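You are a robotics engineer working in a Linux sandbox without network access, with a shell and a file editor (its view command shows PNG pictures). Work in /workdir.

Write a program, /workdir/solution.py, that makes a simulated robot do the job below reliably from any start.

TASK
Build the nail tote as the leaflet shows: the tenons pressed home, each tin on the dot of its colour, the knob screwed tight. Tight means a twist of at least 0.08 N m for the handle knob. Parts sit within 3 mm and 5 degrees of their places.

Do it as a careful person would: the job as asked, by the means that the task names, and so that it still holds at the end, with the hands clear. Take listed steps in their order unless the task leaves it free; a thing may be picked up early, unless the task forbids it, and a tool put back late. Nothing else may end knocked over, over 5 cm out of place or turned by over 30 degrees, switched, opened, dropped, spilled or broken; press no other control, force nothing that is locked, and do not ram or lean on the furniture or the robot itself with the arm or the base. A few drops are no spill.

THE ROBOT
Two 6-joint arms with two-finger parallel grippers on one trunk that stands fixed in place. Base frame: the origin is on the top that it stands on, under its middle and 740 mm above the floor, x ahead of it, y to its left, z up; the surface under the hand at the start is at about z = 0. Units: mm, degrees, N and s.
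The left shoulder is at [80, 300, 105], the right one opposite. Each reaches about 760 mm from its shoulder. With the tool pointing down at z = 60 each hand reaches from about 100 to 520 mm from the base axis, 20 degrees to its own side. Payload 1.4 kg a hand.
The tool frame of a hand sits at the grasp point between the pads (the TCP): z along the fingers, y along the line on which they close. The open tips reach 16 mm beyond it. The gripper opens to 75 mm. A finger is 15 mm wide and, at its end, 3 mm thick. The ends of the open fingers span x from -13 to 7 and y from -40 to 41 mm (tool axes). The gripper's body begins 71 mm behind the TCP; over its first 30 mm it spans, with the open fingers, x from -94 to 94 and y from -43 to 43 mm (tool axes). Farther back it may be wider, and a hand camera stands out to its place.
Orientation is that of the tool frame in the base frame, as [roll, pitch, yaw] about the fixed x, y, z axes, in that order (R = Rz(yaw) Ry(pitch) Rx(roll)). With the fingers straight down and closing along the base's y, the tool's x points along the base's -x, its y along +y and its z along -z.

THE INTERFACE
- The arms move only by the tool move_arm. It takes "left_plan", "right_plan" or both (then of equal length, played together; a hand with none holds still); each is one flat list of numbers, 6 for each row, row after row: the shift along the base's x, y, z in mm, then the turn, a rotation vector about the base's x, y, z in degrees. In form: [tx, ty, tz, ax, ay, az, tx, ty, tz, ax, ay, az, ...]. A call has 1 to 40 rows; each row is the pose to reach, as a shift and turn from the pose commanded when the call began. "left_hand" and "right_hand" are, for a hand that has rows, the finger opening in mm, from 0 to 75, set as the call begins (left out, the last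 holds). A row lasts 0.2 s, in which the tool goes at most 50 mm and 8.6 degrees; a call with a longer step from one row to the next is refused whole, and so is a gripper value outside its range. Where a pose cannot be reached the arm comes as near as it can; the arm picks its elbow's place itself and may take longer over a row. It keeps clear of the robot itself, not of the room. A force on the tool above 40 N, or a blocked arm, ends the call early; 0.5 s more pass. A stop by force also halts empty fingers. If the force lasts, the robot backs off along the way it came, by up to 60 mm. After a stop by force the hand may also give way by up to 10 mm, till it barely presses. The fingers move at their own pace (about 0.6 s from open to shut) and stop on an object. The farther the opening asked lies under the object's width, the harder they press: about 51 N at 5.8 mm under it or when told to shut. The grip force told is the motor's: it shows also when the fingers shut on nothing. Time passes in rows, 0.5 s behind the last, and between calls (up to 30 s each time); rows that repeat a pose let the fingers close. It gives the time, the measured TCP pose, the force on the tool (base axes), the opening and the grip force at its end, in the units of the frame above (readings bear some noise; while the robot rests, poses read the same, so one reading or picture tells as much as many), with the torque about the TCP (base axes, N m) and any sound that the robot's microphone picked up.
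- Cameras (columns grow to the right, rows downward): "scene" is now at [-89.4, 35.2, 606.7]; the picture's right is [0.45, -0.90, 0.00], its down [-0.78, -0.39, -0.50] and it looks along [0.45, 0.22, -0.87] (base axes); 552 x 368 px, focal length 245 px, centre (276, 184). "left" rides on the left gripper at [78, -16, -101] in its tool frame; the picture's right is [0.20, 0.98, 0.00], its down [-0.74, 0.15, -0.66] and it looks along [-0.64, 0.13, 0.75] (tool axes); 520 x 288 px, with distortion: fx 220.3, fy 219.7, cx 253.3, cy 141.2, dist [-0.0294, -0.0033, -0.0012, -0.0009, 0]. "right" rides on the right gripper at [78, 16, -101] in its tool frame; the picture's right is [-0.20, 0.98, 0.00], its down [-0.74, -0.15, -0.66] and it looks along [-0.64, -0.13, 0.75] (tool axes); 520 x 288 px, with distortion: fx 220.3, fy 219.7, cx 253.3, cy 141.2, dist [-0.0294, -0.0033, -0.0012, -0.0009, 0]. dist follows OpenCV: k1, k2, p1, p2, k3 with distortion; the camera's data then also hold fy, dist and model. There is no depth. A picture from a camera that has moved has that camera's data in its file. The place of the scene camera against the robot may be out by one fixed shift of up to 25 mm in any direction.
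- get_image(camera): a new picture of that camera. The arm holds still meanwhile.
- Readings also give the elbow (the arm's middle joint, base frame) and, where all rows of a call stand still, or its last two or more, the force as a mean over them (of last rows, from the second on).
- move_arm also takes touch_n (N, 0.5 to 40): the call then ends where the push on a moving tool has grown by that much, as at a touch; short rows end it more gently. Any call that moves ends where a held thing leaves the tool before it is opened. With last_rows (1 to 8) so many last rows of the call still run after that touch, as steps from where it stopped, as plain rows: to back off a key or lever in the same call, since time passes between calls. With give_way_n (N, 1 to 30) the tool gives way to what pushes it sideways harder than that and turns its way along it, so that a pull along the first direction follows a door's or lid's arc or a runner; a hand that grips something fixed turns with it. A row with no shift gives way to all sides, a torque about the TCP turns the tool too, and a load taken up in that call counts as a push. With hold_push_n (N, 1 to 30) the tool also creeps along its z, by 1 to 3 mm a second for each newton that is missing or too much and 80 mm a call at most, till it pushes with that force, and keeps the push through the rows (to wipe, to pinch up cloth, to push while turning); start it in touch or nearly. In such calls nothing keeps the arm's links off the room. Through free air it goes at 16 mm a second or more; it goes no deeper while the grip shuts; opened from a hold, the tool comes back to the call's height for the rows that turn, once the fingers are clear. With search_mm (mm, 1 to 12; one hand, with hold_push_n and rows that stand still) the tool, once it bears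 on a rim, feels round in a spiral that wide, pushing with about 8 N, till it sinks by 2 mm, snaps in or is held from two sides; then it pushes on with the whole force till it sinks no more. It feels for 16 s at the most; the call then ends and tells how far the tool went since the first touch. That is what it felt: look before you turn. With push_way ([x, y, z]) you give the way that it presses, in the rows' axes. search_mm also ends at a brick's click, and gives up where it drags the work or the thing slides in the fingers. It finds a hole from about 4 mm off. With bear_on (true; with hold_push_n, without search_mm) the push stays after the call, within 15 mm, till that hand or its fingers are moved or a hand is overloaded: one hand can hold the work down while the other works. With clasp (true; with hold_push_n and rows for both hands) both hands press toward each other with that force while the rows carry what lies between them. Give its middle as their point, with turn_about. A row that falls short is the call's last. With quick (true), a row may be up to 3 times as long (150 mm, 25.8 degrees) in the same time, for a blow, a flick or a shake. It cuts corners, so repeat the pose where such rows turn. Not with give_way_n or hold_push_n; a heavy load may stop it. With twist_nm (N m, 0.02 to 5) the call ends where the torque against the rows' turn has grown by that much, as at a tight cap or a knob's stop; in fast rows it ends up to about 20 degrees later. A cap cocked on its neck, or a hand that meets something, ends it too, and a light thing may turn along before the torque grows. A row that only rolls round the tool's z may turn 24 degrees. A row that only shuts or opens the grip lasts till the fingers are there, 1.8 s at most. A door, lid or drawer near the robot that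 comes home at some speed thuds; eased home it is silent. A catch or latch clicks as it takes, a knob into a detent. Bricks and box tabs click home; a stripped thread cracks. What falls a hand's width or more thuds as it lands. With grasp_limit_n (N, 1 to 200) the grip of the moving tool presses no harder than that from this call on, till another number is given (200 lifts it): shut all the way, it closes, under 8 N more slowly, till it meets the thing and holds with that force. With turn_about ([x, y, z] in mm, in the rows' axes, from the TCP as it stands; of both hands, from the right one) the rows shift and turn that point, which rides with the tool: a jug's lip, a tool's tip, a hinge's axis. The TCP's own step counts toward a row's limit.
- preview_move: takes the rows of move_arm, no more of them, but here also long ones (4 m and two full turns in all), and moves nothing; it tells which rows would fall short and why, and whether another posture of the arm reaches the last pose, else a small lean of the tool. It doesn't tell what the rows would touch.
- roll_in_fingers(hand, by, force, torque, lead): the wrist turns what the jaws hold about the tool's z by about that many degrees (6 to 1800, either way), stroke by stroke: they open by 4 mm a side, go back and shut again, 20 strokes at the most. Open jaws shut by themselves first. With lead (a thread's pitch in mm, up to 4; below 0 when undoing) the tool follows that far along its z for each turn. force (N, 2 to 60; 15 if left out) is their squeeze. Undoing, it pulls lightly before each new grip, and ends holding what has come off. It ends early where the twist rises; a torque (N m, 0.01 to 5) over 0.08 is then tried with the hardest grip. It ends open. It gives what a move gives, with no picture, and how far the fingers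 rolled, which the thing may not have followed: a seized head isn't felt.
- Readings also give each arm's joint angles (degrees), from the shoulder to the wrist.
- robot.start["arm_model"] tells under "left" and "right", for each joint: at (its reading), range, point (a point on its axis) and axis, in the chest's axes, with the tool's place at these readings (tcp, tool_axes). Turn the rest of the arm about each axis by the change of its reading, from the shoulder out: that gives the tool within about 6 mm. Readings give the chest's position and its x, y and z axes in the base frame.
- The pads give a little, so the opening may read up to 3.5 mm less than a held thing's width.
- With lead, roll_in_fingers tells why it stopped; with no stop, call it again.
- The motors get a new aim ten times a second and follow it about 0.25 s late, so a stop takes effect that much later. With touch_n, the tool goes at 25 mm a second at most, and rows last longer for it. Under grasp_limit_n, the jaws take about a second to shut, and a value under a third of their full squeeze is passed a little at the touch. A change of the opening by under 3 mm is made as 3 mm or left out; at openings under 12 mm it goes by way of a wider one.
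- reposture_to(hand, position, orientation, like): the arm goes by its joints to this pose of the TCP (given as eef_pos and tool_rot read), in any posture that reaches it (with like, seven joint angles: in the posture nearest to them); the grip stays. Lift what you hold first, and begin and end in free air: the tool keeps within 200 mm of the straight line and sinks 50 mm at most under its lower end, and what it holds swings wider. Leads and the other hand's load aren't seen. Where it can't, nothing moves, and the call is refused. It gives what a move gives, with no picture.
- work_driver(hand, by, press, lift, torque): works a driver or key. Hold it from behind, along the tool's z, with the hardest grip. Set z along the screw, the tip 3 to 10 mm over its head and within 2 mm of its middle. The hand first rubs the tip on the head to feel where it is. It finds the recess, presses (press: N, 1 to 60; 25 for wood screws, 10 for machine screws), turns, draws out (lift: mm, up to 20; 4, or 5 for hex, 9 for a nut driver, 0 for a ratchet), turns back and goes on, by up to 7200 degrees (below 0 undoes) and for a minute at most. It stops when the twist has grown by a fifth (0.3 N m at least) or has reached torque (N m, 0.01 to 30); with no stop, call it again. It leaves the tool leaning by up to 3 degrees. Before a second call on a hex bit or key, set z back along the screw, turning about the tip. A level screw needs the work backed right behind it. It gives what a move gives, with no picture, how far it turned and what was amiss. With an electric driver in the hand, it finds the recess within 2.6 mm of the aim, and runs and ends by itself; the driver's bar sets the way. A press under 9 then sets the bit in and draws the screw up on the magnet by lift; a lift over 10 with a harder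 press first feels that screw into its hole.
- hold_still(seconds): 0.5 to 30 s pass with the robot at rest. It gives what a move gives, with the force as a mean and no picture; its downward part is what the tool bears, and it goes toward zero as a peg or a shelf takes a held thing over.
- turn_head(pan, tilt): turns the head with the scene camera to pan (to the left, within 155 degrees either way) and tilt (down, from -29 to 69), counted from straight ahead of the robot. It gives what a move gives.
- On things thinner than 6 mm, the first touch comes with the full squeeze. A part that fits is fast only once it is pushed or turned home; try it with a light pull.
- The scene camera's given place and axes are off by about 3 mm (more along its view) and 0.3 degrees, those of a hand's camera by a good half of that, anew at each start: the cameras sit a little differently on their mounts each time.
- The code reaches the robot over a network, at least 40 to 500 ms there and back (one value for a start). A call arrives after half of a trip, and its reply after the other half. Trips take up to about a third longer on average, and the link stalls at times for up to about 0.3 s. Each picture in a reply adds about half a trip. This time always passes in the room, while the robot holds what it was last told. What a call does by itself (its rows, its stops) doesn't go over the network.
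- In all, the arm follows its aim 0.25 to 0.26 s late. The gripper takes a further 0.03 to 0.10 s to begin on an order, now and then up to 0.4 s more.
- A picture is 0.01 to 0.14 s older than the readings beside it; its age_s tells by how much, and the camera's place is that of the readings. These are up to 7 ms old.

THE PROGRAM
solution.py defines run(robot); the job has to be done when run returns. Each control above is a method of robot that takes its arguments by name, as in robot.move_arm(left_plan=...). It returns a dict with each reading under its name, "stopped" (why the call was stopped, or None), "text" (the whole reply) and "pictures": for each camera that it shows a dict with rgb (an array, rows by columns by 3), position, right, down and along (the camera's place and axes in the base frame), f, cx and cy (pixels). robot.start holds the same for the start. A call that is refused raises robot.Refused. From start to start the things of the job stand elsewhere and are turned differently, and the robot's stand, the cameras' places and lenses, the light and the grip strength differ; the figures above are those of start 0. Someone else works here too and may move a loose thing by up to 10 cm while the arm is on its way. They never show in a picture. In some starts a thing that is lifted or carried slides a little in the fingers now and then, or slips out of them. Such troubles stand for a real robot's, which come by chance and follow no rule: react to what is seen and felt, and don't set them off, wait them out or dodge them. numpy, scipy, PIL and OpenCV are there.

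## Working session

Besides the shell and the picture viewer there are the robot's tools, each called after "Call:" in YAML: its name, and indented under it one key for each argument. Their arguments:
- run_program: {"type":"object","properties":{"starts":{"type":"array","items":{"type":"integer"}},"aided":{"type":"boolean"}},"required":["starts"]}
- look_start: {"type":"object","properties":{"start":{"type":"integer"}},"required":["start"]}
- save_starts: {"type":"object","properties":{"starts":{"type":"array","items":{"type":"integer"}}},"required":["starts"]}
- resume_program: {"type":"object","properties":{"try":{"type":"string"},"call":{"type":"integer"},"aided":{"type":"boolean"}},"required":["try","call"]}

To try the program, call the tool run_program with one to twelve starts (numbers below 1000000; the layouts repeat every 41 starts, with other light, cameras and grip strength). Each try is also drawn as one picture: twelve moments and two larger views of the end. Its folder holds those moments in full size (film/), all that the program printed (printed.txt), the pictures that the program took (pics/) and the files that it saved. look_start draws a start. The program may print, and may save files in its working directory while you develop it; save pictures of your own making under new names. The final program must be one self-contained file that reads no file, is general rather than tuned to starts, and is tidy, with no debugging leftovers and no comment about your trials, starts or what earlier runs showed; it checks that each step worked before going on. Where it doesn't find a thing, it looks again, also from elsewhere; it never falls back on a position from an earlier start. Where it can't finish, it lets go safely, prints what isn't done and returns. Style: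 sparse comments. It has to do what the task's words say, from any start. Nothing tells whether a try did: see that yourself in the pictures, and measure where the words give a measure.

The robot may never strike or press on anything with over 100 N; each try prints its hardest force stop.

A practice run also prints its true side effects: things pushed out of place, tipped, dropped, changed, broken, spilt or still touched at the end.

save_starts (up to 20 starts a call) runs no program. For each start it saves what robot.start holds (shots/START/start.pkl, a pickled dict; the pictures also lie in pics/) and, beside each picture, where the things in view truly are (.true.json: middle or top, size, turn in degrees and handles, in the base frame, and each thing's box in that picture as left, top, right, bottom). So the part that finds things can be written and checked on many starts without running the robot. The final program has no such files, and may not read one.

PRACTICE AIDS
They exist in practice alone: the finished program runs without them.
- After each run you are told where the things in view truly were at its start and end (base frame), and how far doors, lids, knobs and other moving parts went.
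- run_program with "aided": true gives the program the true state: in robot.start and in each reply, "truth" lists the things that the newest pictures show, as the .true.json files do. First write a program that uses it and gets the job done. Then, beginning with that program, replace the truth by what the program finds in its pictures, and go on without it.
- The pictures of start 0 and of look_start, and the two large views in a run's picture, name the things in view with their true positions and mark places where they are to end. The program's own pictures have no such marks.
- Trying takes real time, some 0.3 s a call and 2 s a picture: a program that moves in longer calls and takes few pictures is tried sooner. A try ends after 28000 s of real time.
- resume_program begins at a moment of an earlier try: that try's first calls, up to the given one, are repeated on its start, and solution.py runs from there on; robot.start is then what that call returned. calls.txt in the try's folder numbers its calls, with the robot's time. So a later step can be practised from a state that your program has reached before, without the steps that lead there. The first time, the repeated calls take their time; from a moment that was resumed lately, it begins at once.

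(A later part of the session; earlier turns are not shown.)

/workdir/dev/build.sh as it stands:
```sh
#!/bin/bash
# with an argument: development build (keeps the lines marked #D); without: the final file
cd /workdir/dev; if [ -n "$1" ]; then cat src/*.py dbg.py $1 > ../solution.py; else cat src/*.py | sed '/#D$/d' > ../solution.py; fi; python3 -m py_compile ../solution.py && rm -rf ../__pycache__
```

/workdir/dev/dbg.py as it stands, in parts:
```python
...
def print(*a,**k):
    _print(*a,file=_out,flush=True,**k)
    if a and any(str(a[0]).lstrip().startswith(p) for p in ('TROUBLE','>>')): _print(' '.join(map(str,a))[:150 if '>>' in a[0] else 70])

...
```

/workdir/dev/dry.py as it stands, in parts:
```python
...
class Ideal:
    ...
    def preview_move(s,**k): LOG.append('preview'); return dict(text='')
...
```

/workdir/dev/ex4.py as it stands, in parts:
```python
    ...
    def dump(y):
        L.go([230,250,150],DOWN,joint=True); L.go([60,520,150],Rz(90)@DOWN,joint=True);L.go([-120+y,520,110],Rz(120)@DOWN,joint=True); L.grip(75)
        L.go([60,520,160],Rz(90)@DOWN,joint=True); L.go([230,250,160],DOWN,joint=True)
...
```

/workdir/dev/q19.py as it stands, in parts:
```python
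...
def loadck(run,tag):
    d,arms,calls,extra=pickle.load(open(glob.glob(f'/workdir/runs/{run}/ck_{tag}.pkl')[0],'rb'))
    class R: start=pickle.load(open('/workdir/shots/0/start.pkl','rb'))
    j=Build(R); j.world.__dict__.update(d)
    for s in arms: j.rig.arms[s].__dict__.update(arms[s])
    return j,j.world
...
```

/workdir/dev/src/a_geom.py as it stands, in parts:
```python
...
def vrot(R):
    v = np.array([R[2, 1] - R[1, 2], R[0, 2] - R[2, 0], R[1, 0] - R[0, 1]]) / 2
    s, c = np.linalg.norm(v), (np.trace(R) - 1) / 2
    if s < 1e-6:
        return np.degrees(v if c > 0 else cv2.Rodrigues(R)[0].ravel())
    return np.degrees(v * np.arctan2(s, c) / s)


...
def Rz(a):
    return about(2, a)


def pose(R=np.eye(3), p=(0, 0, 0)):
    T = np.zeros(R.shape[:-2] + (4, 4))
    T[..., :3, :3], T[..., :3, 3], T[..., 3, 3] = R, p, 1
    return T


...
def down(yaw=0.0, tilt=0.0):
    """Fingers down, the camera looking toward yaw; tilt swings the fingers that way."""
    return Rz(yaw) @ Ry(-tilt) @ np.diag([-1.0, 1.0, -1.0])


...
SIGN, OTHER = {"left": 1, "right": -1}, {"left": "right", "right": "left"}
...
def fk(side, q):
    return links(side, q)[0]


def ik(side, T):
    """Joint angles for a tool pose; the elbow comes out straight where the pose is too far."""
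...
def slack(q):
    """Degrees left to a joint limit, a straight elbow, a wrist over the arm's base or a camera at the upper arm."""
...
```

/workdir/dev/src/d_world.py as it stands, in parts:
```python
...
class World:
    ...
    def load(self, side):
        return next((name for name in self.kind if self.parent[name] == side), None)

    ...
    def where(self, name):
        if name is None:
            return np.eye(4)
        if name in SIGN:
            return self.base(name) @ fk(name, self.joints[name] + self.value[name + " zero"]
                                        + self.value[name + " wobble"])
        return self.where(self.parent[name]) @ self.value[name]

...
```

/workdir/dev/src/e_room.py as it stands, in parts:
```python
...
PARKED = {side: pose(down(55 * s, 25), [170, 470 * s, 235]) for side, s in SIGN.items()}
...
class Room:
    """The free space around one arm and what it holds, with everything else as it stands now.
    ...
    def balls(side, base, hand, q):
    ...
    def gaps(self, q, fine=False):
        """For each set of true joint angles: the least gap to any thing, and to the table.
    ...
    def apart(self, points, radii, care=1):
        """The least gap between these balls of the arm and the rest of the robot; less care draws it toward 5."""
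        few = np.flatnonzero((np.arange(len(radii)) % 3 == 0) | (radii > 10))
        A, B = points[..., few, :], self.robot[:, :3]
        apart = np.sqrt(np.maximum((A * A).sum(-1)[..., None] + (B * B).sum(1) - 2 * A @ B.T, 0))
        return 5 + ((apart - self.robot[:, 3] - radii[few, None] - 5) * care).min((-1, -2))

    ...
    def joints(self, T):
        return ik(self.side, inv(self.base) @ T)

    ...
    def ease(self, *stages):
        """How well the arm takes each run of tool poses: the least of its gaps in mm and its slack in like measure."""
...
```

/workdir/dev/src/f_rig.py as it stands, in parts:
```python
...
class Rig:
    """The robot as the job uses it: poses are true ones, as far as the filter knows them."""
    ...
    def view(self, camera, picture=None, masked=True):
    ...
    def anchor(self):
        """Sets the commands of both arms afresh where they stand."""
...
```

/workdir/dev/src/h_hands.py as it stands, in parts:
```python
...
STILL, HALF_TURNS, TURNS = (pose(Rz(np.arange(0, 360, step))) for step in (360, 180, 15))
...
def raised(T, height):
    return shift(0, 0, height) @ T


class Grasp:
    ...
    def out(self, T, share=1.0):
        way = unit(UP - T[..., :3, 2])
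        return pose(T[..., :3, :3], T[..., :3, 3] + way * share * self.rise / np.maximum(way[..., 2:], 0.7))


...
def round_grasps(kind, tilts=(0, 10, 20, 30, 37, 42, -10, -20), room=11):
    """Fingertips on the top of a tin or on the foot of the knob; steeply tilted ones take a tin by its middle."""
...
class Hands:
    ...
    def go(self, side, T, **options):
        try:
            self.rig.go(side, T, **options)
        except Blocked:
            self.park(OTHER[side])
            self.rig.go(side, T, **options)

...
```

View /tmp/a.png

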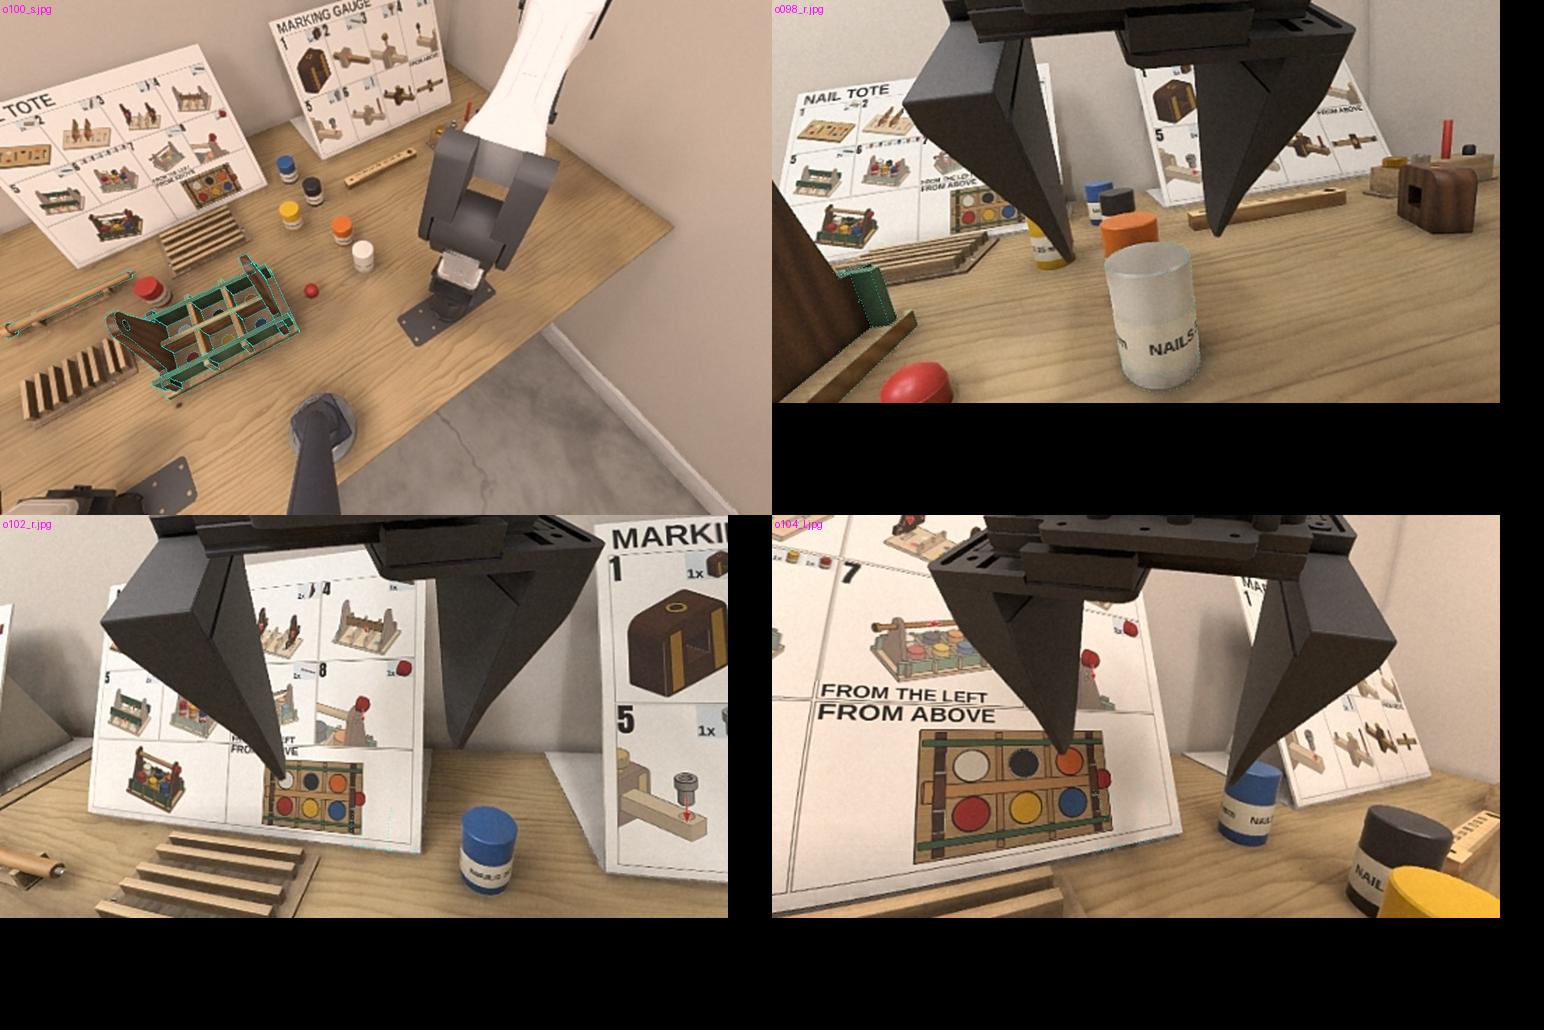

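```bash
cd /workdir/dev; grep -A14 "CK knob" ../runs/049_start15/log.txt | cut -c1-330; grep -A24 "CK knob" ../runs/049_start25/log.txt | cut -c1-250; cat src/e_room.py; cat q19.py | head -20
```

```text
== CK knob call 684 pic 189 t 1015.6
  aside knob left 6.9 [   0.9    0.    20.4    0.  -165.     0. ] [ 240. -160.    0.    0.   -0.  180.]
  see 190 l knob 0.34
  see 191 l 
  !! preview left hand would fall short: row 2 (row 2: the arm would meet the robot's body; short by 3.0 mm and 1.0 degrees; another posture of the arm reaches the last pose)
  TROUBLE the left arm would meet the robot 191 [('fit_knob', 2199), ('start_knob', 2206), ('make_handy', 1797), ('move_aside', 1782)]
  see 192 s floor 0.61 long 0.52 side1 0.70 side2 0.75 cross1 0.67 cross2 0.67 end1 0.66 end2 0.72 rod 0.46 white 0.54 black 0.56 orange 0.69 red 0.61 yellow 0.53 blue 0.70
  TROUBLE no hand can get at the knob 192 [('fit_knob', 2199), ('start_knob', 2207), ('pick', 1714), ('take', 1676)]
  see 193 s floor 0.61 long 0.53 side1 0.70 side2 0.75 cross1 0.67 cross2 0.67 end1 0.66 end2 0.73 rod 0.46 white 0.53 black 0.54 orange 0.70 red 0.60 yellow 0.54 blue 0.70
  TROUBLE no hand can get at the knob 193 [('fit_knob', 2199), ('start_knob', 2207), ('pick', 1714), ('take', 1676)]
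  see 194 s floor 0.62 long 0.53 side1 0.70 side2 0.75 cross1 0.67 cross2 0.67 end1 0.66 end2 0.74 rod 0.46 white 0.54 black 0.56 orange 0.70 red 0.61 yellow 0.54 blue 0.70
  TROUBLE no hand can get at the knob 194 [('fit_knob', 2199), ('start_knob', 2207), ('pick', 1714), ('take', 1676)]
  see 195 s floor 0.61 long 0.54 side1 0.71 side2 0.75 cross1 0.67 cross2 0.67 end1 0.65 end2 0.73 rod 0.46 white 0.53 black 0.55 orange 0.71 red 0.60 yellow 0.53 blue 0.70
  TROUBLE no hand can get at the knob 195 [('fit_knob', 2199), ('start_knob', 2207), ('pick', 1714), ('take', 1676)]
  see 196 s floor 0.62 long 0.53 side1 0.72 side2 0.75 cross1 0.67 cross2 0.67 end1 0.66 end2 0.73 rod 0.46 white 0.53 black 0.55 orange 0.71 red 0.60 yellow 0.53 blue 0.70
== CK knob call 632 pic 179 t 962.2
  aside knob left 2.6 [   0.9    0.    20.4    0.  -165.     0. ] [ 240. -160.    0.    0.    0.   45.]
  !! preview left hand would fall short: row 23, 24 (row 23: the arm would meet the robot's body; short by 16.0 mm and 4.0 degrees; no clear posture reaches the last pose from here)
  TROUBLE the left arm cannot stand there 179 [('fit_knob', 2199), ('start_knob', 2206), ('make_handy', 1797), ('move_aside', 1782)]
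  see 180 s floor 0.64 long 0.59 side1 0.62 side2 0.74 cross1 0.63 cross2 0.73 end1 0.66 end2 0.66 rod 0.60 white 0.58 black 0.63 orange 0.79 red 0.62 yellow 0.69 blue 0.64
  aside knob left 2.6 [   3.2    0.    20.6    0.  -150.     0. ] [ 240. -160.    0.    0.   -0.  180.]
  !! preview left hand would fall short: row 23, 24 (row 23: the arm would meet the robot's body; short by 5.0 mm and 1.0 degrees; no clear posture reaches the last pose from here)
  TROUBLE the left arm cannot stand there 180 [('fit_knob', 2199), ('start_knob', 2206), ('make_handy', 1797), ('move_aside', 1782)]
  see 181 s floor 0.64 long 0.59 side1 0.62 side2 0.75 cross1 0.62 cross2 0.73 end1 0.66 end2 0.65 rod 0.59 white 0.60 black 0.62 orange 0.78 red 0.61 yellow 0.68 blue 0.64
  aside knob left 1.2 [   0.9    0.    20.4    0.  -165.     0. ] [ 240. -160.    0.    0.    0.   45.]
  !! preview left hand would fall short: row 27, 28 (row 27: the arm would meet the robot's body; short by 10.0 mm and 3.0 degrees; no clear posture reaches the last pose from here)
  TROUBLE the left arm cannot stand there 181 [('fit_knob', 2199), ('start_knob', 2206), ('make_handy', 1797), ('move_aside', 1782)]
  see 182 s floor 0.65 long 0.59 side1 0.62 side2 0.74 cross1 0.62 cross2 0.73 end1 0.65 end2 0.64 rod 0.60 white 0.60 black 0.63 orange 0.79 red 0.62 yellow 0.69 blue 0.64
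  TROUBLE no hand can get at the knob 182 [('fit_knob', 2199), ('start_knob', 2207), ('pick', 1714), ('take', 1676)]
  see 183 s floor 0.65 long 0.60 side1 0.62 side2 0.74 cross1 0.62 cross2 0.73 end1 0.66 end2 0.65 rod 0.60 white 0.60 black 0.63 orange 0.78 red 0.63 yellow 0.69 blue 0.65
  TROUBLE no hand can get at the knob 183 [('fit_knob', 2199), ('start_knob', 2207), ('pick', 1714), ('take', 1676)]
  see 184 s floor 0.65 long 0.60 side1 0.61 side2 0.74 cross1 0.62 cross2 0.73 end1 0.67 end2 0.66 rod 0.59 white 0.60 black 0.62 orange 0.79 red 0.62 yellow 0.69 blue 0.63
  TROUBLE no hand can get at the knob 184 [('fit_knob', 2199), ('start_knob', 2207), ('pick', 1714), ('take', 1676)]
  see 185 s floor 0.65 long 0.60 side1 0.62 side2 0.74 cross1 0.64 cross2 0.73 end1 0.67 end2 0.65 rod 0.59 white 0.60 black 0.62 orange 0.78 red 0.63 yellow 0.69 blue 0.65
  TROUBLE no hand can get at the knob 185 [('fit_knob', 2199), ('start_knob', 2207), ('pick', 1714), ('take', 1676)]
  see 186 s floor 0.65 long 0.58 side1 0.63 side2 0.74 cross1 0.63 cross2 0.73 end1 0.67 end2 0.66 rod 0.60 white 0.59 black 0.63 orange 0.78 red 0.62 yellow 0.69 blue 0.64
  TROUBLE no hand can get at the knob 186 [('fit_knob', 2199), ('start_knob', 2207), ('pick', 1714), ('take', 1676)]
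  see 187 s floor 0.65 long 0.59 side1 0.61 side2 0.74 cross1 0.63 cross2 0.73 end1 0.66 end2 0.65 rod 0.60 white 0.61 black 0.62 orange 0.77 red 0.62 yellow 0.69 blue 0.65
  TROUBLE no hand can get at the knob 187 [('fit_knob', 2199), ('start_knob', 2207), ('pick', 1714), ('take', 1676)]
  see 188 s floor 0.64 long 0.59 side1 0.62 side2 0.74 cross1 0.63 cross2 0.73 end1 0.66 end2 0.65 rod 0.59 white 0.61 black 0.63 orange 0.78 red 0.64 yellow 0.70 blue 0.65
# ---------------------------------------------------------------- keeping clear

PARKED = {side: pose(down(55 * s, 25), [170, 470 * s, 235]) for side, s in SIGN.items()}
# Balls (x, z, radius) that fill the upper arm, the forearm and the wrist, from the far joint of each.
LIMBS = ([(0, 0, 48), (0, -60, 40)],
         [(0, 0, 46), (-8, -40, 46), (-20, -85, 40), (-30, -130, 40), (-40, -175, 42), (-45, -215, 46)],
         [(-4, -45, 44), (0, -5, 34), (-40, -2, 34), (-70, -3, 36)])


def hand_balls(side, opening):
    """Balls (x, y, z, radius) that fill a hand, in its tool frame."""
    balls = []
    for z in (14.5, 9, 2, -6, -15, -26, -39, -53):
        r = np.interp(-z, [-16, 4, 16, 38, 60], [3, 6, 9, 18, 26]) / 2
        back = np.interp(-z, [-14, 20, 62], [-9, -37, -90])
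        for x in np.linspace(back + r, 6.5 - r, 4):
            balls += [[x, s * (opening / 2 + r), z, r] for s in (-1, 1)]
    wide = max(43, opening / 2 + 14) - 8
    balls += [[x, y * wide, z, 8] for x in np.linspace(-86, 0, 5) for y in (-1, -0.5, 0, 0.5, 1) for z in (-71, -93)]
    balls += [[-44, 0, z, 31] for z in (-115, -145)]
    lens = np.array([80, -16 * SIGN[side], -104])
    balls += [[*((1 - t) * np.array([-15, 0, -116]) + t * lens - [0, 0, 6 * t]), 7] for t in np.linspace(0, 0.85, 7)]
    return np.array(balls + [[*lens, 20]], float)


class Room:
    """The free space around one arm and what it holds, with everything else as it stands now.

    Things named in without are left out; the other arm, if named there, counts as parked. It also stands at
    the tool poses in later. With sight, the line from the camera to the fingertips has to stay free as well.
    """

    FAR, CRUISE, BERTH = 40.0, 72.0, 22.0

    def __init__(self, world, side, opening=None, without=(), loaded=True, later=(), sight=False, berth=BERTH):
        self.side, self.base, self.shunned = side, world.base(side), world.shunned[side]
        self.hand = hand_balls(side, world.opening[side] if opening is None else opening)
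        if sight:
            lens = world.mount[side][:3, 3]
            self.hand = np.r_[self.hand, [[*(lens + t * ([0, 0, 14] - lens)), 3] for t in np.linspace(0.2, 0.8, 9)]]
        load = world.load(side)
        if load and loaded:
            bulk = SHAPES[world.kind[load]].bulk
            self.hand = np.r_[self.hand, np.c_[apply(world.value[load], bulk), np.zeros(len(bulk))]]
        self.solids = []
        for name, solid, T in world.solids():
            if name != load and name not in without:
                corners = apply(T, solid.corners)
                self.solids.append((solid, inv(T), corners.min(0) - self.FAR, corners.max(0) + self.FAR))
        other = OTHER[side]
        stands = [PARKED[other] if other in without else world.where(other), *later]
        body = world.body[side]
        self.robot = np.vstack([np.c_[apply(self.base, body[:, :3]), body[:, 3] - 3],
                                *(self.arm_balls(world, other, T) + [0, 0, 0, berth] for T in stands)])
        self.care = np.where(np.arange(len(self.robot)) < len(body), 0.45, 1)

    @classmethod
    def arm_balls(cls, world, side, T=None):
        hand = hand_balls(side, world.opening[side])
        q = ik(side, inv(world.base(side)) @ (world.where(side) if T is None else T))
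        return np.column_stack(cls.balls(side, world.base(side), np.r_[hand[hand[:, 3] > 10], hand[::3]], q))

    @staticmethod
    def balls(side, base, hand, q):
        T, (shoulder, elbow, wrist, knuckle) = links(side, q)
        across = unit(np.cross(elbow - shoulder, wrist - elbow))
        limbs = []
        for (a, b), balls in zip(((shoulder, elbow), (elbow, wrist), (wrist, knuckle)), LIMBS):
            along = unit(b - a)
            limbs += [b + x * np.cross(across, along) + z * along for x, z, _ in balls]
        points = np.concatenate([hand[:, :3] @ back_turn(T[..., :3, :3]) + T[..., None, :3, 3],
                                 np.stack(limbs, -2)], -2)
        return apply(base, points), np.r_[hand[:, 3], [r for balls in LIMBS for _, _, r in balls]]

    def gaps(self, q, fine=False):
        """For each set of true joint angles: the least gap to any thing, and to the table.

        With fine, gaps at the fingertips count for more, as these can be placed exactly.
        """
        points, radii = self.balls(self.side, self.base, self.hand, q)
        P, r = points.reshape(-1, 3), np.broadcast_to(radii, points.shape[:-1]).ravel()
        gap = np.full(len(P), self.FAR)
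        x, y, z = np.ascontiguousarray(P.T)
        for solid, back, low, high in self.solids:
            i = np.flatnonzero(z - r < high[2])
            i = i[(x[i] + r[i] > low[0]) & (x[i] - r[i] < high[0])]
            i = i[(y[i] + r[i] > low[1]) & (y[i] - r[i] < high[1])]
            if len(i):
                gap[i] = np.minimum(gap[i], solid.distance(apply(back, P[i])) - r[i])
        gain = np.ones(len(radii))
        if fine:
            gain[:len(self.hand)] = np.interp(self.hand[:, 2], [-55, -10, 10], [1, 3, 4])
        gap, height = gap.reshape(points.shape[:-1]) * gain, (points[..., 2] - radii) * gain
        return np.minimum(gap.min(-1), self.apart(points, radii, self.care if fine else 1)), height.min(-1)

    def apart(self, points, radii, care=1):
        """The least gap between these balls of the arm and the rest of the robot; less care draws it toward 5."""
        few = np.flatnonzero((np.arange(len(radii)) % 3 == 0) | (radii > 10))
        A, B = points[..., few, :], self.robot[:, :3]
        apart = np.sqrt(np.maximum((A * A).sum(-1)[..., None] + (B * B).sum(1) - 2 * A @ B.T, 0))
        return 5 + ((apart - self.robot[:, 3] - radii[few, None] - 5) * care).min((-1, -2))

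    def spare(self, P):
        """How far these points are from all things."""
        gaps = [solid.distance(apply(back, P)) for solid, back, _, _ in self.solids]
        return np.min(gaps + [norm(P - ball[:3]) - ball[3] for ball in self.robot], 0)

    def joints(self, T):
        return ik(self.side, inv(self.base) @ T)

    def slack(self, Q):
        """Degrees left to the joint limits and to postures that the robot has refused."""
        return np.min([slack(Q)] + [abs(Q - q).max(-1) - 5 for q in self.shunned], 0)

    def ease(self, *stages):
        """How well the arm takes each run of tool poses: the least of its gaps in mm and its slack in like measure."""
        Q = self.joints(np.array(stages))
        ease = np.array(np.minimum(3 * self.slack(Q).min(0) - 3, self.FAR))
        for q in Q:
            if (ease > 0).any():
                gap, height = self.gaps(q[ease > 0], True)
                ease[ease > 0] = np.minimum(ease[ease > 0], np.minimum(gap, 2 * height))
        return ease

    def route(self, start, goal, margin=22.0):
        """A smooth path between two postures, bent away from whatever is near, and the gap it has to spare."""
        t = np.linspace(0, 1, 26)[:, None]
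        t = t * t * (3 - 2 * t) * 0.4 + t * 0.6
        bends = np.c_[3 * t * (1 - t) ** 2, 3 * t * t * (1 - t)]
        straight, (end_gaps, end_heights) = start + (goal - start) * t, self.gaps(np.array([start, goal]))
        room = min(3.0, self.slack(start), self.slack(goal))

        def judge(pulls):
            Q = straight + bends @ pulls
            tools = fk(self.side, Q)[..., :3, 3]
            away = np.stack([norm(tools - tools[:, :1]), norm(tools - tools[:, -1:])], -1)
            gap, height = self.gaps(Q)
            short = np.maximum(np.minimum((end_gaps + 0.2 * away).min(-1), margin) - gap,
                               (np.minimum((end_heights + 0.4 * away).min(-1), self.CRUISE) - height) / 2)
            short = np.maximum(short, 0) + 5 * np.maximum(room - self.slack(Q), 0)
            length = norm(np.diff(tools, axis=1)).sum(1) + 2 * norm(np.diff(Q, axis=1)).sum(1)
            return length + 12 * short.sum(1) + 60 * short.max(1), short.max(1), np.minimum(gap, height).min(1)

        random = np.random.default_rng(len(self.shunned))
        best = np.zeros((2, 6))
        cost, short, gap = (v[0] for v in judge(best[None]))
        for k in range(50):
            if short < 1 + k / 6:
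                break
            size = np.array([22, 25, 22, 28, 18, 25]) * random.choice([0.15, 0.4, 1.0], (20, 1, 1))
            pulls = best * (k > 2) + size * (random.normal(size=(20, 2, 6)) + random.normal(size=(20, 1, 6)))
            results = judge(pulls)
            i = results[0].argmin()
            if results[0][i] < cost:
                best, (cost, short, gap) = pulls[i], (v[i] for v in results)
        return straight + bends @ best, gap - min(*end_gaps, *end_heights, 10)


from lib import *
import sys
def loadck(run,tag):
    d,arms,calls,extra=pickle.load(open(glob.glob(f'/workdir/runs/{run}/ck_{tag}.pkl')[0],'rb'))
    class R: start=pickle.load(open('/workdir/shots/0/start.pkl','rb'))
    j=Build(R); j.world.__dict__.update(d)
    for s in arms: j.rig.arms[s].__dict__.update(arms[s])
    return j,j.world
def sends(run):
    f=open(f'/workdir/runs/{run}/fric.pkl','rb'); out=[]
    while True:
        try: out.append(pickle.load(f))
        except EOFError: return out
```

```bash
cd /workdir/dev; sed -n '/^def fk/,$p' src/a_geom.py | head -120; grep -n "BODY" src/*.py; cat > q32.py <<'EOF'
from q19 import *
import lib
for run in ('049_start15','049_start25'):
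    j,w=loadck(run,'knob'); print(run,w.where('knob')[:3,3])
    for side in SIGN:
        for g in round_grasps('knob',(0,15,30,42,50,56,75,90,-15,-30,-42,-70)):
            room=Room(w,side,g.openings[0],('knob',OTHER[side]),False); T=w.where('knob')@TURNS@g.G
            st=np.array([T,g.out(T,.5),g.out(T),raised(T,65)]); e=room.ease(*st); k=e.argmax(); Q=room.joints(st[:,k]); 
            pts=room.balls(side,room.base,room.hand,Q)
            print(side[0],'tilt %4.0f'%(np.degrees(np.arccos(-g.G[2,2]))*np.sign(-g.G[2,0])),'ease %5.1f'%e[k],'yaw',k*15,'slack',room.slack(Q),'apart',room.apart(*pts),'gap',room.gaps(Q,True)[0],Q[0].round())
EOF
python3 q32.py | cut -c1-200
```

```text
def fk(side, q):
    return links(side, q)[0]


def ik(side, T):
    """Joint angles for a tool pose; the elbow comes out straight where the pose is too far."""
    s, R = SIGN[side], T[..., :3, :3]
    w = T[..., :3, 3] - R @ HAND - arm_base(side)
    swing = heading(w)
    R = Rz(-swing) @ R
    pitch = (heading(R[..., ::-2, 2]) + 60) % 360 - 60
    bend = np.degrees(np.arcsin(np.clip(-R[..., 1, 2], -1, 1)))
    u = np.stack([w[..., 2], norm(w[..., :2]) - 20], -1) - Ry(pitch)[..., ::-2, 2] * WRIST
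    e = np.arccos(np.clip((norm(u) ** 2 - UPPER_ARM ** 2 - FOREARM ** 2) / (2 * UPPER_ARM * FOREARM), -1, 1))
    q1 = heading(u) - np.degrees(np.arctan2(FOREARM * np.sin(e), UPPER_ARM + FOREARM * np.cos(e)))
    q2 = np.degrees(e) + FOREARM_BEND
    roll = heading((Rx(-bend) @ Ry(-pitch) @ R)[..., 0])
    return np.stack([-s * swing, q1, q2, pitch - q1 - q2, 90 - s * bend, -s * roll], -1)


def slack(q):
    """Degrees left to a joint limit, a straight elbow, a wrist over the arm's base or a camera at the upper arm."""
    pitches = np.radians(np.cumsum(q[..., 1:4], -1) - [0, FOREARM_BEND, 0])
    outreach = 20 + np.sin(pitches) @ [UPPER_ARM, FOREARM, WRIST]
    spare = np.minimum((q - LIMITS[:, 0]) * [1, 1, 0.4, 1, 1, 1], LIMITS[:, 1] - q).min(-1)
    folded = np.maximum(205 - q[..., 2] - q[..., 3], abs(q[..., 5]) - 24)
    return np.min([spare, (outreach - 90) / 5, folded], 0)


def jacobian(side, q):
    """Shift (mm) and turn (degrees) of the TCP, in base axes, for each degree of each joint."""
    T, (shoulder, elbow, wrist, knuckle) = links(side, q)
    s = SIGN[side]
    B = Rz(-s * q[0]) @ Ry(q[1] + q[2] + q[3])
    axes = np.array([[0, 0, -s], B[:, 1], B[:, 1], B[:, 1], -s * B[:, 0], -s * T[:3, 2]])
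    points = np.array([arm_base(side), shoulder, elbow, wrist, knuckle, knuckle])
    return np.vstack([np.radians(np.cross(axes, T[:3, 3] - points)).T, axes.T])


def burden(side, q):
    """The torque (N m) that the arm's own weight puts on each joint."""
    T, (shoulder, elbow, wrist, knuckle) = links(side, q)
    B = Rz(-SIGN[side] * q[0]) @ Ry(q[1] + q[2] + q[3])
    at = np.array([(shoulder + elbow) / 2, (elbow + wrist) / 2, (wrist + knuckle) / 2, knuckle + 60 * T[:3, 2]])
    weight = np.array([13.0, 10.0, 4.4, 10.0])
    joints = zip((shoulder, elbow, wrist, knuckle), (B[:, 1],) * 3 + (-SIGN[side] * B[:, 0],))
    torque = [weight[k:] @ (at[k:] - p) @ [a[1], -a[0], 0] / 1000 for k, (p, a) in enumerate(joints)]
    return np.r_[0, torque, 0]


def sag(side, q):
    return burden(side, q) * [0, 0.04, 0.05, 0.14, 0.12, 0]


src/a_geom.py:121:BODY = np.vstack([MAST, MOUNT, np.multiply(MOUNT, [1, -1, 1, 1])]).astype(float)
src/d_world.py:17:        self.shunned, self.body = {side: [] for side in SIGN}, {side: BODY for side in SIGN}
049_start15 [  9.28 185.66  -0.  ]
l tilt    0 ease   3.8 yaw 195 slack [11.3  11.28 11.26 11.22] apart [ 2.37  6.36  6.98 23.94] gap [ 3.82  5.61  5.89 13.52] [125. -25. 148.  56.  89. -40.]
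l tilt   15 ease   4.4 yaw 195 slack [4.9  4.66 4.43 4.85] apart [ 3.56  4.11  5.2  18.66] gap [ 4.35  4.6   5.09 11.15] [110. -39. 153.  57.  77. -54.]
l tilt   30 ease  -0.5 yaw 195 slack [1.1  0.96 0.85 1.12] apart [-5.53 -3.18 -1.71 13.27] gap [0.26 1.32 1.98 8.72] [ 87. -44. 156.  61.  60. -76.]
l tilt   42 ease  -0.3 yaw 195 slack [0.91 1.14 1.44 0.98] apart [-15.13  -9.79  -9.51   3.87] gap [-4.06 -1.65 -1.53  4.49] [  66.  -36.  157.   68.   48. -102.]
l tilt   50 ease -14.2 yaw 210 slack [-3.36 -3.   -3.72 -3.24] apart [-24.21 -31.27 -30.49 -15.8 ] gap [ -8.15 -11.32 -10.97  -4.36] [  49.  -40.  162.   72.   41. -107.]
l tilt   56 ease -63.9 yaw 210 slack [ -7.7  -14.63 -20.29  -8.13] apart [-20.29 -30.04 -32.57 -21.41] gap [ -6.38 -10.77 -11.91  -6.88] [  38.  -27.  163.   74.   39. -126.]
l tilt   75 ease -152.4 yaw 300 slack [-46.54 -48.36 -49.81 -46.57] apart [-11.05 -13.57  -6.7   -6.95] gap [-2.22 -3.35 -0.26 -0.38] [-167.   17.  154.   77.  135.  165.]
l tilt   90 ease -186.9 yaw 105 slack [-61.29 -61.29 -61.3  -61.29] apart [-31.52 -25.97 -22.52 -23.84] gap [-11.44  -8.94  -7.38  -7.98] [ 90.  51. 113. 106.  75. 179.]
l tilt  -15 ease   6.9 yaw 195 slack [6.03 5.76 5.5  6.21] apart [11.36  9.25  9.47 25.83] gap [ 7.86  6.91  7.01 14.37] [134.  -9. 142.  60.  97. -30.]
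l tilt  -30 ease   4.2 yaw 180 slack [5.33 4.78 4.26 5.45] apart [ 8.03  3.2   6.7  24.26] gap [ 6.36  4.19  5.76 13.67] [147.   3. 139.  63. 105. -29.]
l tilt  -42 ease   1.3 yaw 165 slack [4.03 3.23 2.47 4.11] apart [ 3.64 -1.78  3.34 17.73] gap [ 4.39  1.95  4.25 10.73] [159.  12. 140.  63. 113. -28.]
l tilt  -70 ease -25.3 yaw 195 slack [ 4.7   1.   -3.13 -7.42] apart [11.7  15.1  25.59 24.26] gap [ 8.02  9.55 14.27 13.67] [145.  48. 117.  83. 109.  -8.]
r tilt    0 ease -14.1 yaw 330 slack [-3.71 -3.68 -3.66 -3.6 ] apart [-21.31 -14.87 -17.17 -47.36] gap [-10.3  -14.87 -17.17 -47.36] [ 92.  49.  59.  72.  89. 122.]
r tilt   15 ease  -1.8 yaw 150 slack [11.01  9.83  8.4   0.4 ] apart [-21.34 -24.82 -35.96 -67.31] gap [-21.34 -24.82 -35.96 -67.31] [ 96.  52.  52.  67.  77. -53.]
r tilt   30 ease  -2.2 yaw 150 slack [18.96 18.28 17.49 13.61] apart [ -9.21 -13.48 -23.21 -53.33] gap [ -2.23 -13.48 -23.21 -53.33] [ 91.  42.  71.  50.  64. -55.]
r tilt   42 ease  -1.5 yaw 165 slack [17.48 16.57 15.51 12.18] apart [ -9.37  -9.81  -2.74 -10.11] gap [ -1.47  -1.67   1.52 -10.11] [ 87.  46.  68.  56.  48. -75.]
r tilt   50 ease  -3.0 yaw 120 slack [34.58 34.65 34.63 31.49] apart [-12.84 -10.51  -7.68  18.27] gap [-3.03 -1.98 -0.7  10.97] [ 90.  25. 110.  -2.  67. -20.]
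r tilt   56 ease -28.6 yaw 15 slack [ 8.61  3.26 -2.79 -8.54] apart [-41.79 -40.46 -38.72 -51.7 ] gap [-16.05 -15.46 -14.68 -20.51] [110.  60.  48.  79. 145.  99.]
r tilt   75 ease -104.4 yaw 15 slack [-23.45 -29.46 -33.79 -31.67] apart [-21.62  -7.8   -1.05 -19.9 ] gap [-6.98 -0.76  2.28 -6.21] [115.  82.  16. 111. 162. 121.]
r tilt   90 ease  -4.6 yaw 75 slack [-0.52  0.38  1.82 13.94] apart [-42.74 -36.05 -26.21 -45.94] gap [-16.48 -13.47  -9.04 -17.92] [107.  42. 136. -89. 122.   1.]
r tilt  -15 ease  -2.7 yaw 330 slack [0.1  0.36 0.62 0.22] apart [-19.15 -13.41  -7.84  -7.06] gap [-5.87 -3.29 -0.78 -7.06] [ 87.  41.  75.  56.  76. 118.]
r tilt  -30 ease  -5.9 yaw 195 slack [11.01  9.75  7.24 -0.95] apart [-44.17 -48.6  -51.3  -60.41] gap [-17.13 -19.12 -20.34 -24.43] [111.  58.  52.  73. 119. -84.]
r tilt  -42 ease  -3.7 yaw 195 slack [10.46  9.19  5.46 -0.25] apart [-36.06 -31.03 -26.87 -38.3 ] gap [-13.48 -11.21  -9.34 -14.49] [114.  62.  50.  75. 131. -79.]
r tilt  -70 ease -41.9 yaw 330 slack [-12.96 -10.16  -7.13 -12.7 ] apart [-21.35 -18.63 -19.12  -8.21] gap [-18.34 -19.85 -22.9   -0.94] [ 76.  47. 108. -13.  25. 131.]
049_start25 [ 32.29 163.4   -0.  ]
l tilt    0 ease   0.5 yaw 300 slack [6.05 4.6  3.48 1.97] apart [-4.94 -1.53 -1.89 19.04] gap [ 0.53  2.06  1.9  11.32] [ 82. -19. 145.  54.  90.  22.]
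l tilt   15 ease  -1.2 yaw 300 slack [5.39 5.78 6.19 5.16] apart [-8.82 -3.73 -5.36 18.87] gap [-1.22  1.07  0.34 11.24] [ 90. -37. 152.  51.  97.  29.]
l tilt   30 ease  -3.5 yaw 210 slack [4.72 4.65 4.61 4.73] apart [-13.82 -17.27 -12.55   8.98] gap [-3.47 -5.02 -2.9   6.79] [ 67. -36. 154.  59.  60. -83.]
l tilt   42 ease  -1.4 yaw 225 slack [0.55 0.54 0.6  0.6 ] apart [-16.6  -13.01 -11.34   5.92] gap [-4.72 -3.11 -2.35  5.41] [ 48. -42. 159.  61.  48. -86.]
l tilt   50 ease  -0.6 yaw 225 slack [0.79 1.1  0.91 0.86] apart [-16.84 -14.67 -11.33  -1.4 ] gap [-4.83 -3.85 -2.35  2.12] [  35.  -33.  159.   66.   41. -105.]
l tilt   56 ease -22.1 yaw 300 slack [-5.19 -4.91 -6.36 -5.3 ] apart [-16.66 -17.69 -15.04   0.42] gap [-4.75 -5.21 -4.02  2.94] [158. -44. 166.  68. 145. 103.]
l tilt   75 ease -144.8 yaw 315 slack [-42.3  -45.13 -47.28 -42.33] apart [-23.21 -20.85 -19.02  -5.2 ] gap [-7.69 -6.63 -5.81  0.41] [171.  13. 158.  74. 142. 160.]
l tilt   90 ease -187.6 yaw 135 slack [-61.51 -61.51 -61.52 -61.51] apart [-1.26  3.28 14.69  7.58] gap [-41.   -32.53 -26.04  -2.28] [ 64.  52. 111. 107.  71. 180.]
l tilt  -15 ease   2.6 yaw 300 slack [8.4  7.   5.88 2.44] apart [ 0.19 -0.35  2.4  12.01] gap [2.83 2.59 3.83 8.15] [ 78.  -2. 136.  60.  85.  17.]
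l tilt  -30 ease   2.6 yaw 300 slack [9.36 8.02 6.92 1.85] apart [ 4.22  1.03  6.56 11.38] gap [4.65 3.21 5.7  7.87] [ 75.  14. 128.  68.  82.  13.]
l tilt  -42 ease  -2.0 yaw 195 slack [4.91 2.87 2.03 3.49] apart [-10.53 -11.11  -9.47   0.05] gap [-1.99 -2.25 -1.51  2.77] [130.  16. 135.  65. 112. -27.]
l tilt  -70 ease -23.6 yaw 210 slack [ 5.23  1.45 -2.68 -6.86] apart [-1.6  -7.82  0.71  4.19] gap [ 2.03 -0.77  3.07  4.63] [125.  48. 117.  82. 113.  -9.]
r tilt    0 ease  -0.5 yaw 195 slack [14.65 13.42 10.    0.84] apart [-15.47 -13.83 -11.99 -33.69] gap [ -4.21  -3.47  -5.38 -33.69] [ 99.  48.  61.  71.  89. -97.]
r tilt   15 ease  -0.2 yaw 60 slack [16.91 16.11 15.19 10.79] apart [ -6.14 -13.24 -25.49 -51.31] gap [ -0.19 -13.24 -25.49 -51.31] [94. 44. 66. 57. 97. 33.]
r tilt   30 ease  -0.1 yaw 105 slack [27.84 27.53 27.14 23.7 ] apart [-6.24  1.81  4.26 -2.35] gap [-0.06  3.56  4.67 -2.35] [ 92.  30.  94.  27.  82. -11.]
r tilt   42 ease  -0.7 yaw 120 slack [32.9  32.75 32.5  29.35] apart [-7.56 -2.3   2.2  18.62] gap [-0.65  1.71  3.74 11.13] [ 88.  25. 106.  12.  68. -24.]
r tilt   50 ease   0.9 yaw 120 slack [36.51 36.51 36.41 33.38] apart [-4.03 -1.32  3.74 18.23] gap [ 0.93  2.16  4.43 10.95] [ 86.  22. 115.  -2.  64. -22.]
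r tilt   56 ease -28.8 yaw 165 slack [21.47 20.5  19.39 17.62] apart [-18.49 -14.19 -10.07  11.66] gap [-5.57 -3.64 -1.78  8.  ] [ 79.  44.  78.  53.  33. -83.]
r tilt   75 ease -49.7 yaw 15 slack [  0.14  -7.63 -15.57 -11.22] apart [-43.43 -37.31 -31.31 -38.41] gap [-16.79 -14.04 -11.34 -14.53] [113.  63.  54.  88. 162. 116.]
r tilt   90 ease  -0.5 yaw 135 slack [ 0.82  2.16  3.85 13.83] apart [-2.9  -0.94  5.92 -3.47] gap [ 1.45 -1.81  1.49  1.19] [ 75.  46. 130. -87.  30.   2.]
r tilt  -15 ease  -4.3 yaw 330 slack [3.33 3.62 3.91 3.51] apart [-15.68 -13.2  -10.2   15.35] gap [-4.31 -3.19 -1.84  9.66] [ 84.  38.  82.  54.  75. 115.]
r tilt  -30 ease  -2.2 yaw 330 slack [5.93 6.57 7.21 6.13] apart [-10.95 -13.42  -7.89  16.  ] gap [-2.18 -3.29 -0.8   9.95] [ 79.  36.  92.  41.  61. 112.]
r tilt  -42 ease  -1.4 yaw 330 slack [6.53 7.58 8.65 6.76] apart [ -9.23 -11.96  -6.29  13.49] gap [-1.4  -2.63 -0.08  8.82] [ 76.  37.  99.  31.  49. 111.]
r tilt  -70 ease -13.9 yaw 195 slack [ 7.97  2.23 -3.65 -0.43] apart [-23.96 -19.93 -14.87 -32.43] gap [ -8.03  -6.22  -3.94 -11.84] [116.  71.  54.  80. 156. -63.]
```

```bash
cd /workdir/dev; sed -n '/^LIMITS/,/^def fk/p' src/a_geom.py; cat ex22.py; ls -t q*.py | head -8; python3 - <<'EOF'
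import glob,json
P=[]
for n in range(30):
    tr={t['name']:t for f in glob.glob(f'../shots/{n}/pics/*.true.json') for t in json.load(open(f))['things']}
    for k,t in tr.items():
        if k.endswith('nail tin') or k=='handle knob':
            x,y=t['centre'][:2]; d=min(((x-80)**2+(y-s*300)**2)**.5 for s in (1,-1)); m=((x+89)**2+y*y)**.5
            if d<190 or m<170: P.append((round(d),round(m),n,k.split()[0],x,y))
for p in sorted(P): print(p)
EOF
```

```text
LIMITS = np.array([[-148, 173], [-88, 118], [24, 175], [-88, 88], [2, 178], [-118, 118]], float)
# Balls (x, y, z, radius) that fill the mast and the mounts of both arms.
MAST = [[6, 0, 25, 54], [3, 0, 80, 42], [-10, 0, 140, 34], [-20, 0, 195, 32], [-35, 0, 250, 34], [-45, 0, 310, 38],
        [-55, 0, 370, 40], [-65, 0, 430, 40], [-80, 0, 500, 60], [-90, 0, 600, 90]]
MOUNT = [[62, 300, 40, 58], [66, 296, 95, 58], [70, 300, 128, 52], [42, 207, 34, 25], [66, 204, 34, 25], [88, 206, 34, 22],
         [45, 240, 40, 24], [86, 236, 40, 22], [78, 350, 45, 38], [60, 144, 71, 3], [42, 98, 103, 3], [25, 49, 147, 3]]
BODY = np.vstack([MAST, MOUNT, np.multiply(MOUNT, [1, -1, 1, 1])]).astype(float)


def arm_base(side):
    return np.array([60.0, 300.0 * SIGN[side], 105.0])


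def links(side, q):
    """The tool's pose, and the places of shoulder, elbow and both wrist joints."""
    s, q = SIGN[side], np.moveaxis(q, -1, 0)
    A = Rz(-s * q[0])
    shoulder = arm_base(side) + A[..., 0] * 20
    elbow = shoulder + (A @ Ry(q[1]))[..., 2] * UPPER_ARM
    wrist = elbow + (A @ Ry(q[1] + q[2] - FOREARM_BEND))[..., 2] * FOREARM
    B = A @ Ry(q[1] + q[2] + q[3])
    knuckle = wrist + B[..., 2] * WRIST
    R = B @ Rx(-s * (q[4] - 90)) @ Rz(-s * q[5])
    return pose(R, knuckle + R @ HAND), (shoulder, elbow, wrist, knuckle)


def fk(side, q):
@guarded
def run(robot):
    rig = Rig(robot); out=[]; rig.anchor()
    for s in SIGN: rig.view(s, robot.start['pictures'][s], False)
    for s in SIGN:
        rig.line(s, shift(-100,0,110)@rig.world.where(s), opening=50)
    def rows(side, Ts):
        S = rig.arms[side].command
        return [float(v) for T in Ts for v in np.r_[T[:3, 3] - S[:3, 3], vrot(T[:3, :3] @ S[:3, :3].T)]]
    odd=int(robot.start['truth'][0]['centre'][0])%2
    for side in ('left','right'):
      for x in range(-20,141,20):
        for y in range(60,241,20):
            opts=[]
            for yaw in range(0,360,15):
              for tilt in (0,15,30,45):
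                Ts=[pose(down(yaw,tilt),[x,y,z]) for z in np.linspace(170,20,38)]
                Q=ik(side,np.array(Ts))
                if slack(Q).min()>2: opts.append((yaw,tilt,Ts,Q))
            if not opts: continue
            for k in np.random.permutation(len(opts))[:3 if side=='left' else 1]:
                yaw,tilt,Ts,Q=opts[k]
                q=Q[0].copy(); q[0]=np.clip(q[0],-40,40); q[1:4]=[0,100,70]
                try: r=robot.preview_move(**{side+'_plan':rows(side,[fk(side,q),Ts[0]]+Ts)})
                except robot.Refused as e: print('ref',str(e)[:100]); continue
                out.append((side,x,y,yaw,tilt,Q,r['text']))
    pickle.dump(out,open('prev.pkl','wb')); print('>>',len(out))
q32.py
q8.py
q31.py
q30.py
q29.py
q28.py
q27.py
q26.py
(81, 360, 28, 'orange', 153.0, -266.0)
(85, 391, 11, 'red', 165.0, -297.0)
(93, 428, 25, 'yellow', 160.0, 348.0)
(97, 396, 5, 'black', 177.0, -294.0)
(111, 392, 13, 'yellow', 189.0, -277.0)
(113, 351, 22, 'red', 172.0, -235.0)
(117, 344, 3, 'orange', 171.0, -226.0)
(121, 262, 17, 'white', 101.0, -181.0)
(127, 282, 26, 'white', 127.0, 182.0)
(129, 293, 12, 'blue', 138.0, -185.0)
(130, 215, 15, 'handle', 11.0, 190.0)
(132, 246, 0, 'yellow', 91.0, 168.0)
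(133, 311, 8, 'orange', 157.0, -191.0)
(133, 416, 24, 'black', 212.0, -287.0)
(135, 214, 25, 'handle', 38.0, 172.0)
(142, 237, 29, 'black', 87.0, -158.0)
(145, 236, 23, 'yellow', 89.0, 155.0)
(145, 266, 1, 'handle', 123.0, 161.0)
(146, 233, 0, 'black', 86.0, -154.0)
(148, 251, 10, 'handle', 108.0, 155.0)
(150, 281, 16, 'handle', 140.0, -162.0)
(152, 370, 0, 'handle', 209.0, -220.0)
(154, 272, 3, 'handle', 134.0, 156.0)
(158, 374, 20, 'handle', 215.0, -217.0)
(160, 277, 25, 'orange', 142.0, 153.0)
(161, 356, 21, 'orange', 206.0, -199.0)
(163, 340, 2, 'blue', 196.0, -186.0)
(166, 270, 6, 'blue', 139.0, -145.0)
(167, 427, 10, 'yellow', 244.0, -268.0)
(174, 385, 4, 'white', 231.0, -214.0)
(176, 400, 17, 'red', 240.0, -227.0)
(178, 179, 6, 'white', 37.0, 127.0)
(178, 296, 19, 'orange', 169.0, -146.0)
(178, 426, 5, 'yellow', 252.0, -256.0)
(180, 263, 24, 'handle', 140.0, -130.0)
(183, 440, 13, 'blue', 260.0, -268.0)
(184, 238, 16, 'yellow', 116.0, 120.0)
(196, 151, 20, 'orange', 4.0, -119.0)
(216, 139, 19, 'yellow', 12.0, -95.0)
```

```bash
cd /workdir/dev; cat > ex23.py <<'EOF'
@guarded
def run(robot):
    rig = Rig(robot); out=[]; rig.anchor(); w=rig.world
    for s in SIGN: rig.view(s, robot.start['pictures'][s], False)
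    for s in SIGN: rig.go(s,PARKED[s],opening=50)
    def rows(side, Ts):
        S = rig.arms[side].command
        return [float(v) for T in Ts for v in np.r_[T[:3, 3] - S[:3, 3], vrot(T[:3, :3] @ S[:3, :3].T)]]
    part=int(robot.start['truth'][0]['centre'][0])%2
    side=('left','right')[part]
    rig.go(side,pose(down(-20*SIGN[side],10),[260,160*SIGN[side],150]),opening=50)
    room=Room(w,side,50)
    spots=[(11,190),(38,172),(-20,200),(-20,160),(10,150),(40,140),(70,160),(10,110),(-10,240),(-30,120),(140,250),(10,380)]
    for x,y in spots:
        for g in round_grasps('knob',(0,15,30,42,50,90,-15,-30,-42)):
            for yaw in range(0,360,15):
                T=pose(Rz(yaw),[x,y,0])@g.G; st=np.array([raised(T,130),raised(T,65),g.out(T,1.2),g.out(T,.6),T]); Q=ik(side,st)
                ap=room.apart(*room.balls(side,room.base,room.hand,Q))
                if slack(Q[1:]).min()<1 or ap[2:].min()<-22: continue
                q0=rig.arms[side].aim; q1=Q[0] if slack(Q[0])>1 else Q[1]
                mid=[fk(side,q0+(q1-q0)*t) for t in np.linspace(0,1,7)[1:]]
                try: r=robot.preview_move(**{side+'_plan':rows(side,mid+list(st[1:]))})
                except robot.Refused as e: print('ref',str(e)[:100]); continue
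                out.append((side,x,y,yaw,np.degrees(np.arccos(-g.G[2,2]))*np.sign(-g.G[2,0]),Q[1:],ap[1:],r['text']))
    pickle.dump(out,open('prev.pkl','wb')); print('>>',side,len(out))
EOF
./build.sh ex23.py; python3 - <<'EOF'
import pickle
for n in range(6):
    try:
        import json,glob
        t=json.load(open(sorted(glob.glob(f'../shots/{n}/pics/*scene.true.json'))[0]))['things'][0]; print(n,t['name'],t['centre'])
    except Exception as e: print(e)
EOF
```

```text
0 tote floor [210.0, 120.0, 7.0]
1 tote floor [322.0, 139.0, 7.0]
2 tote floor [207.0, 190.0, 7.0]
3 tote floor [260.0, 70.0, 7.0]
4 tote floor [213.0, 55.0, 7.0]
5 tote floor [316.0, 14.0, 7.0]
```

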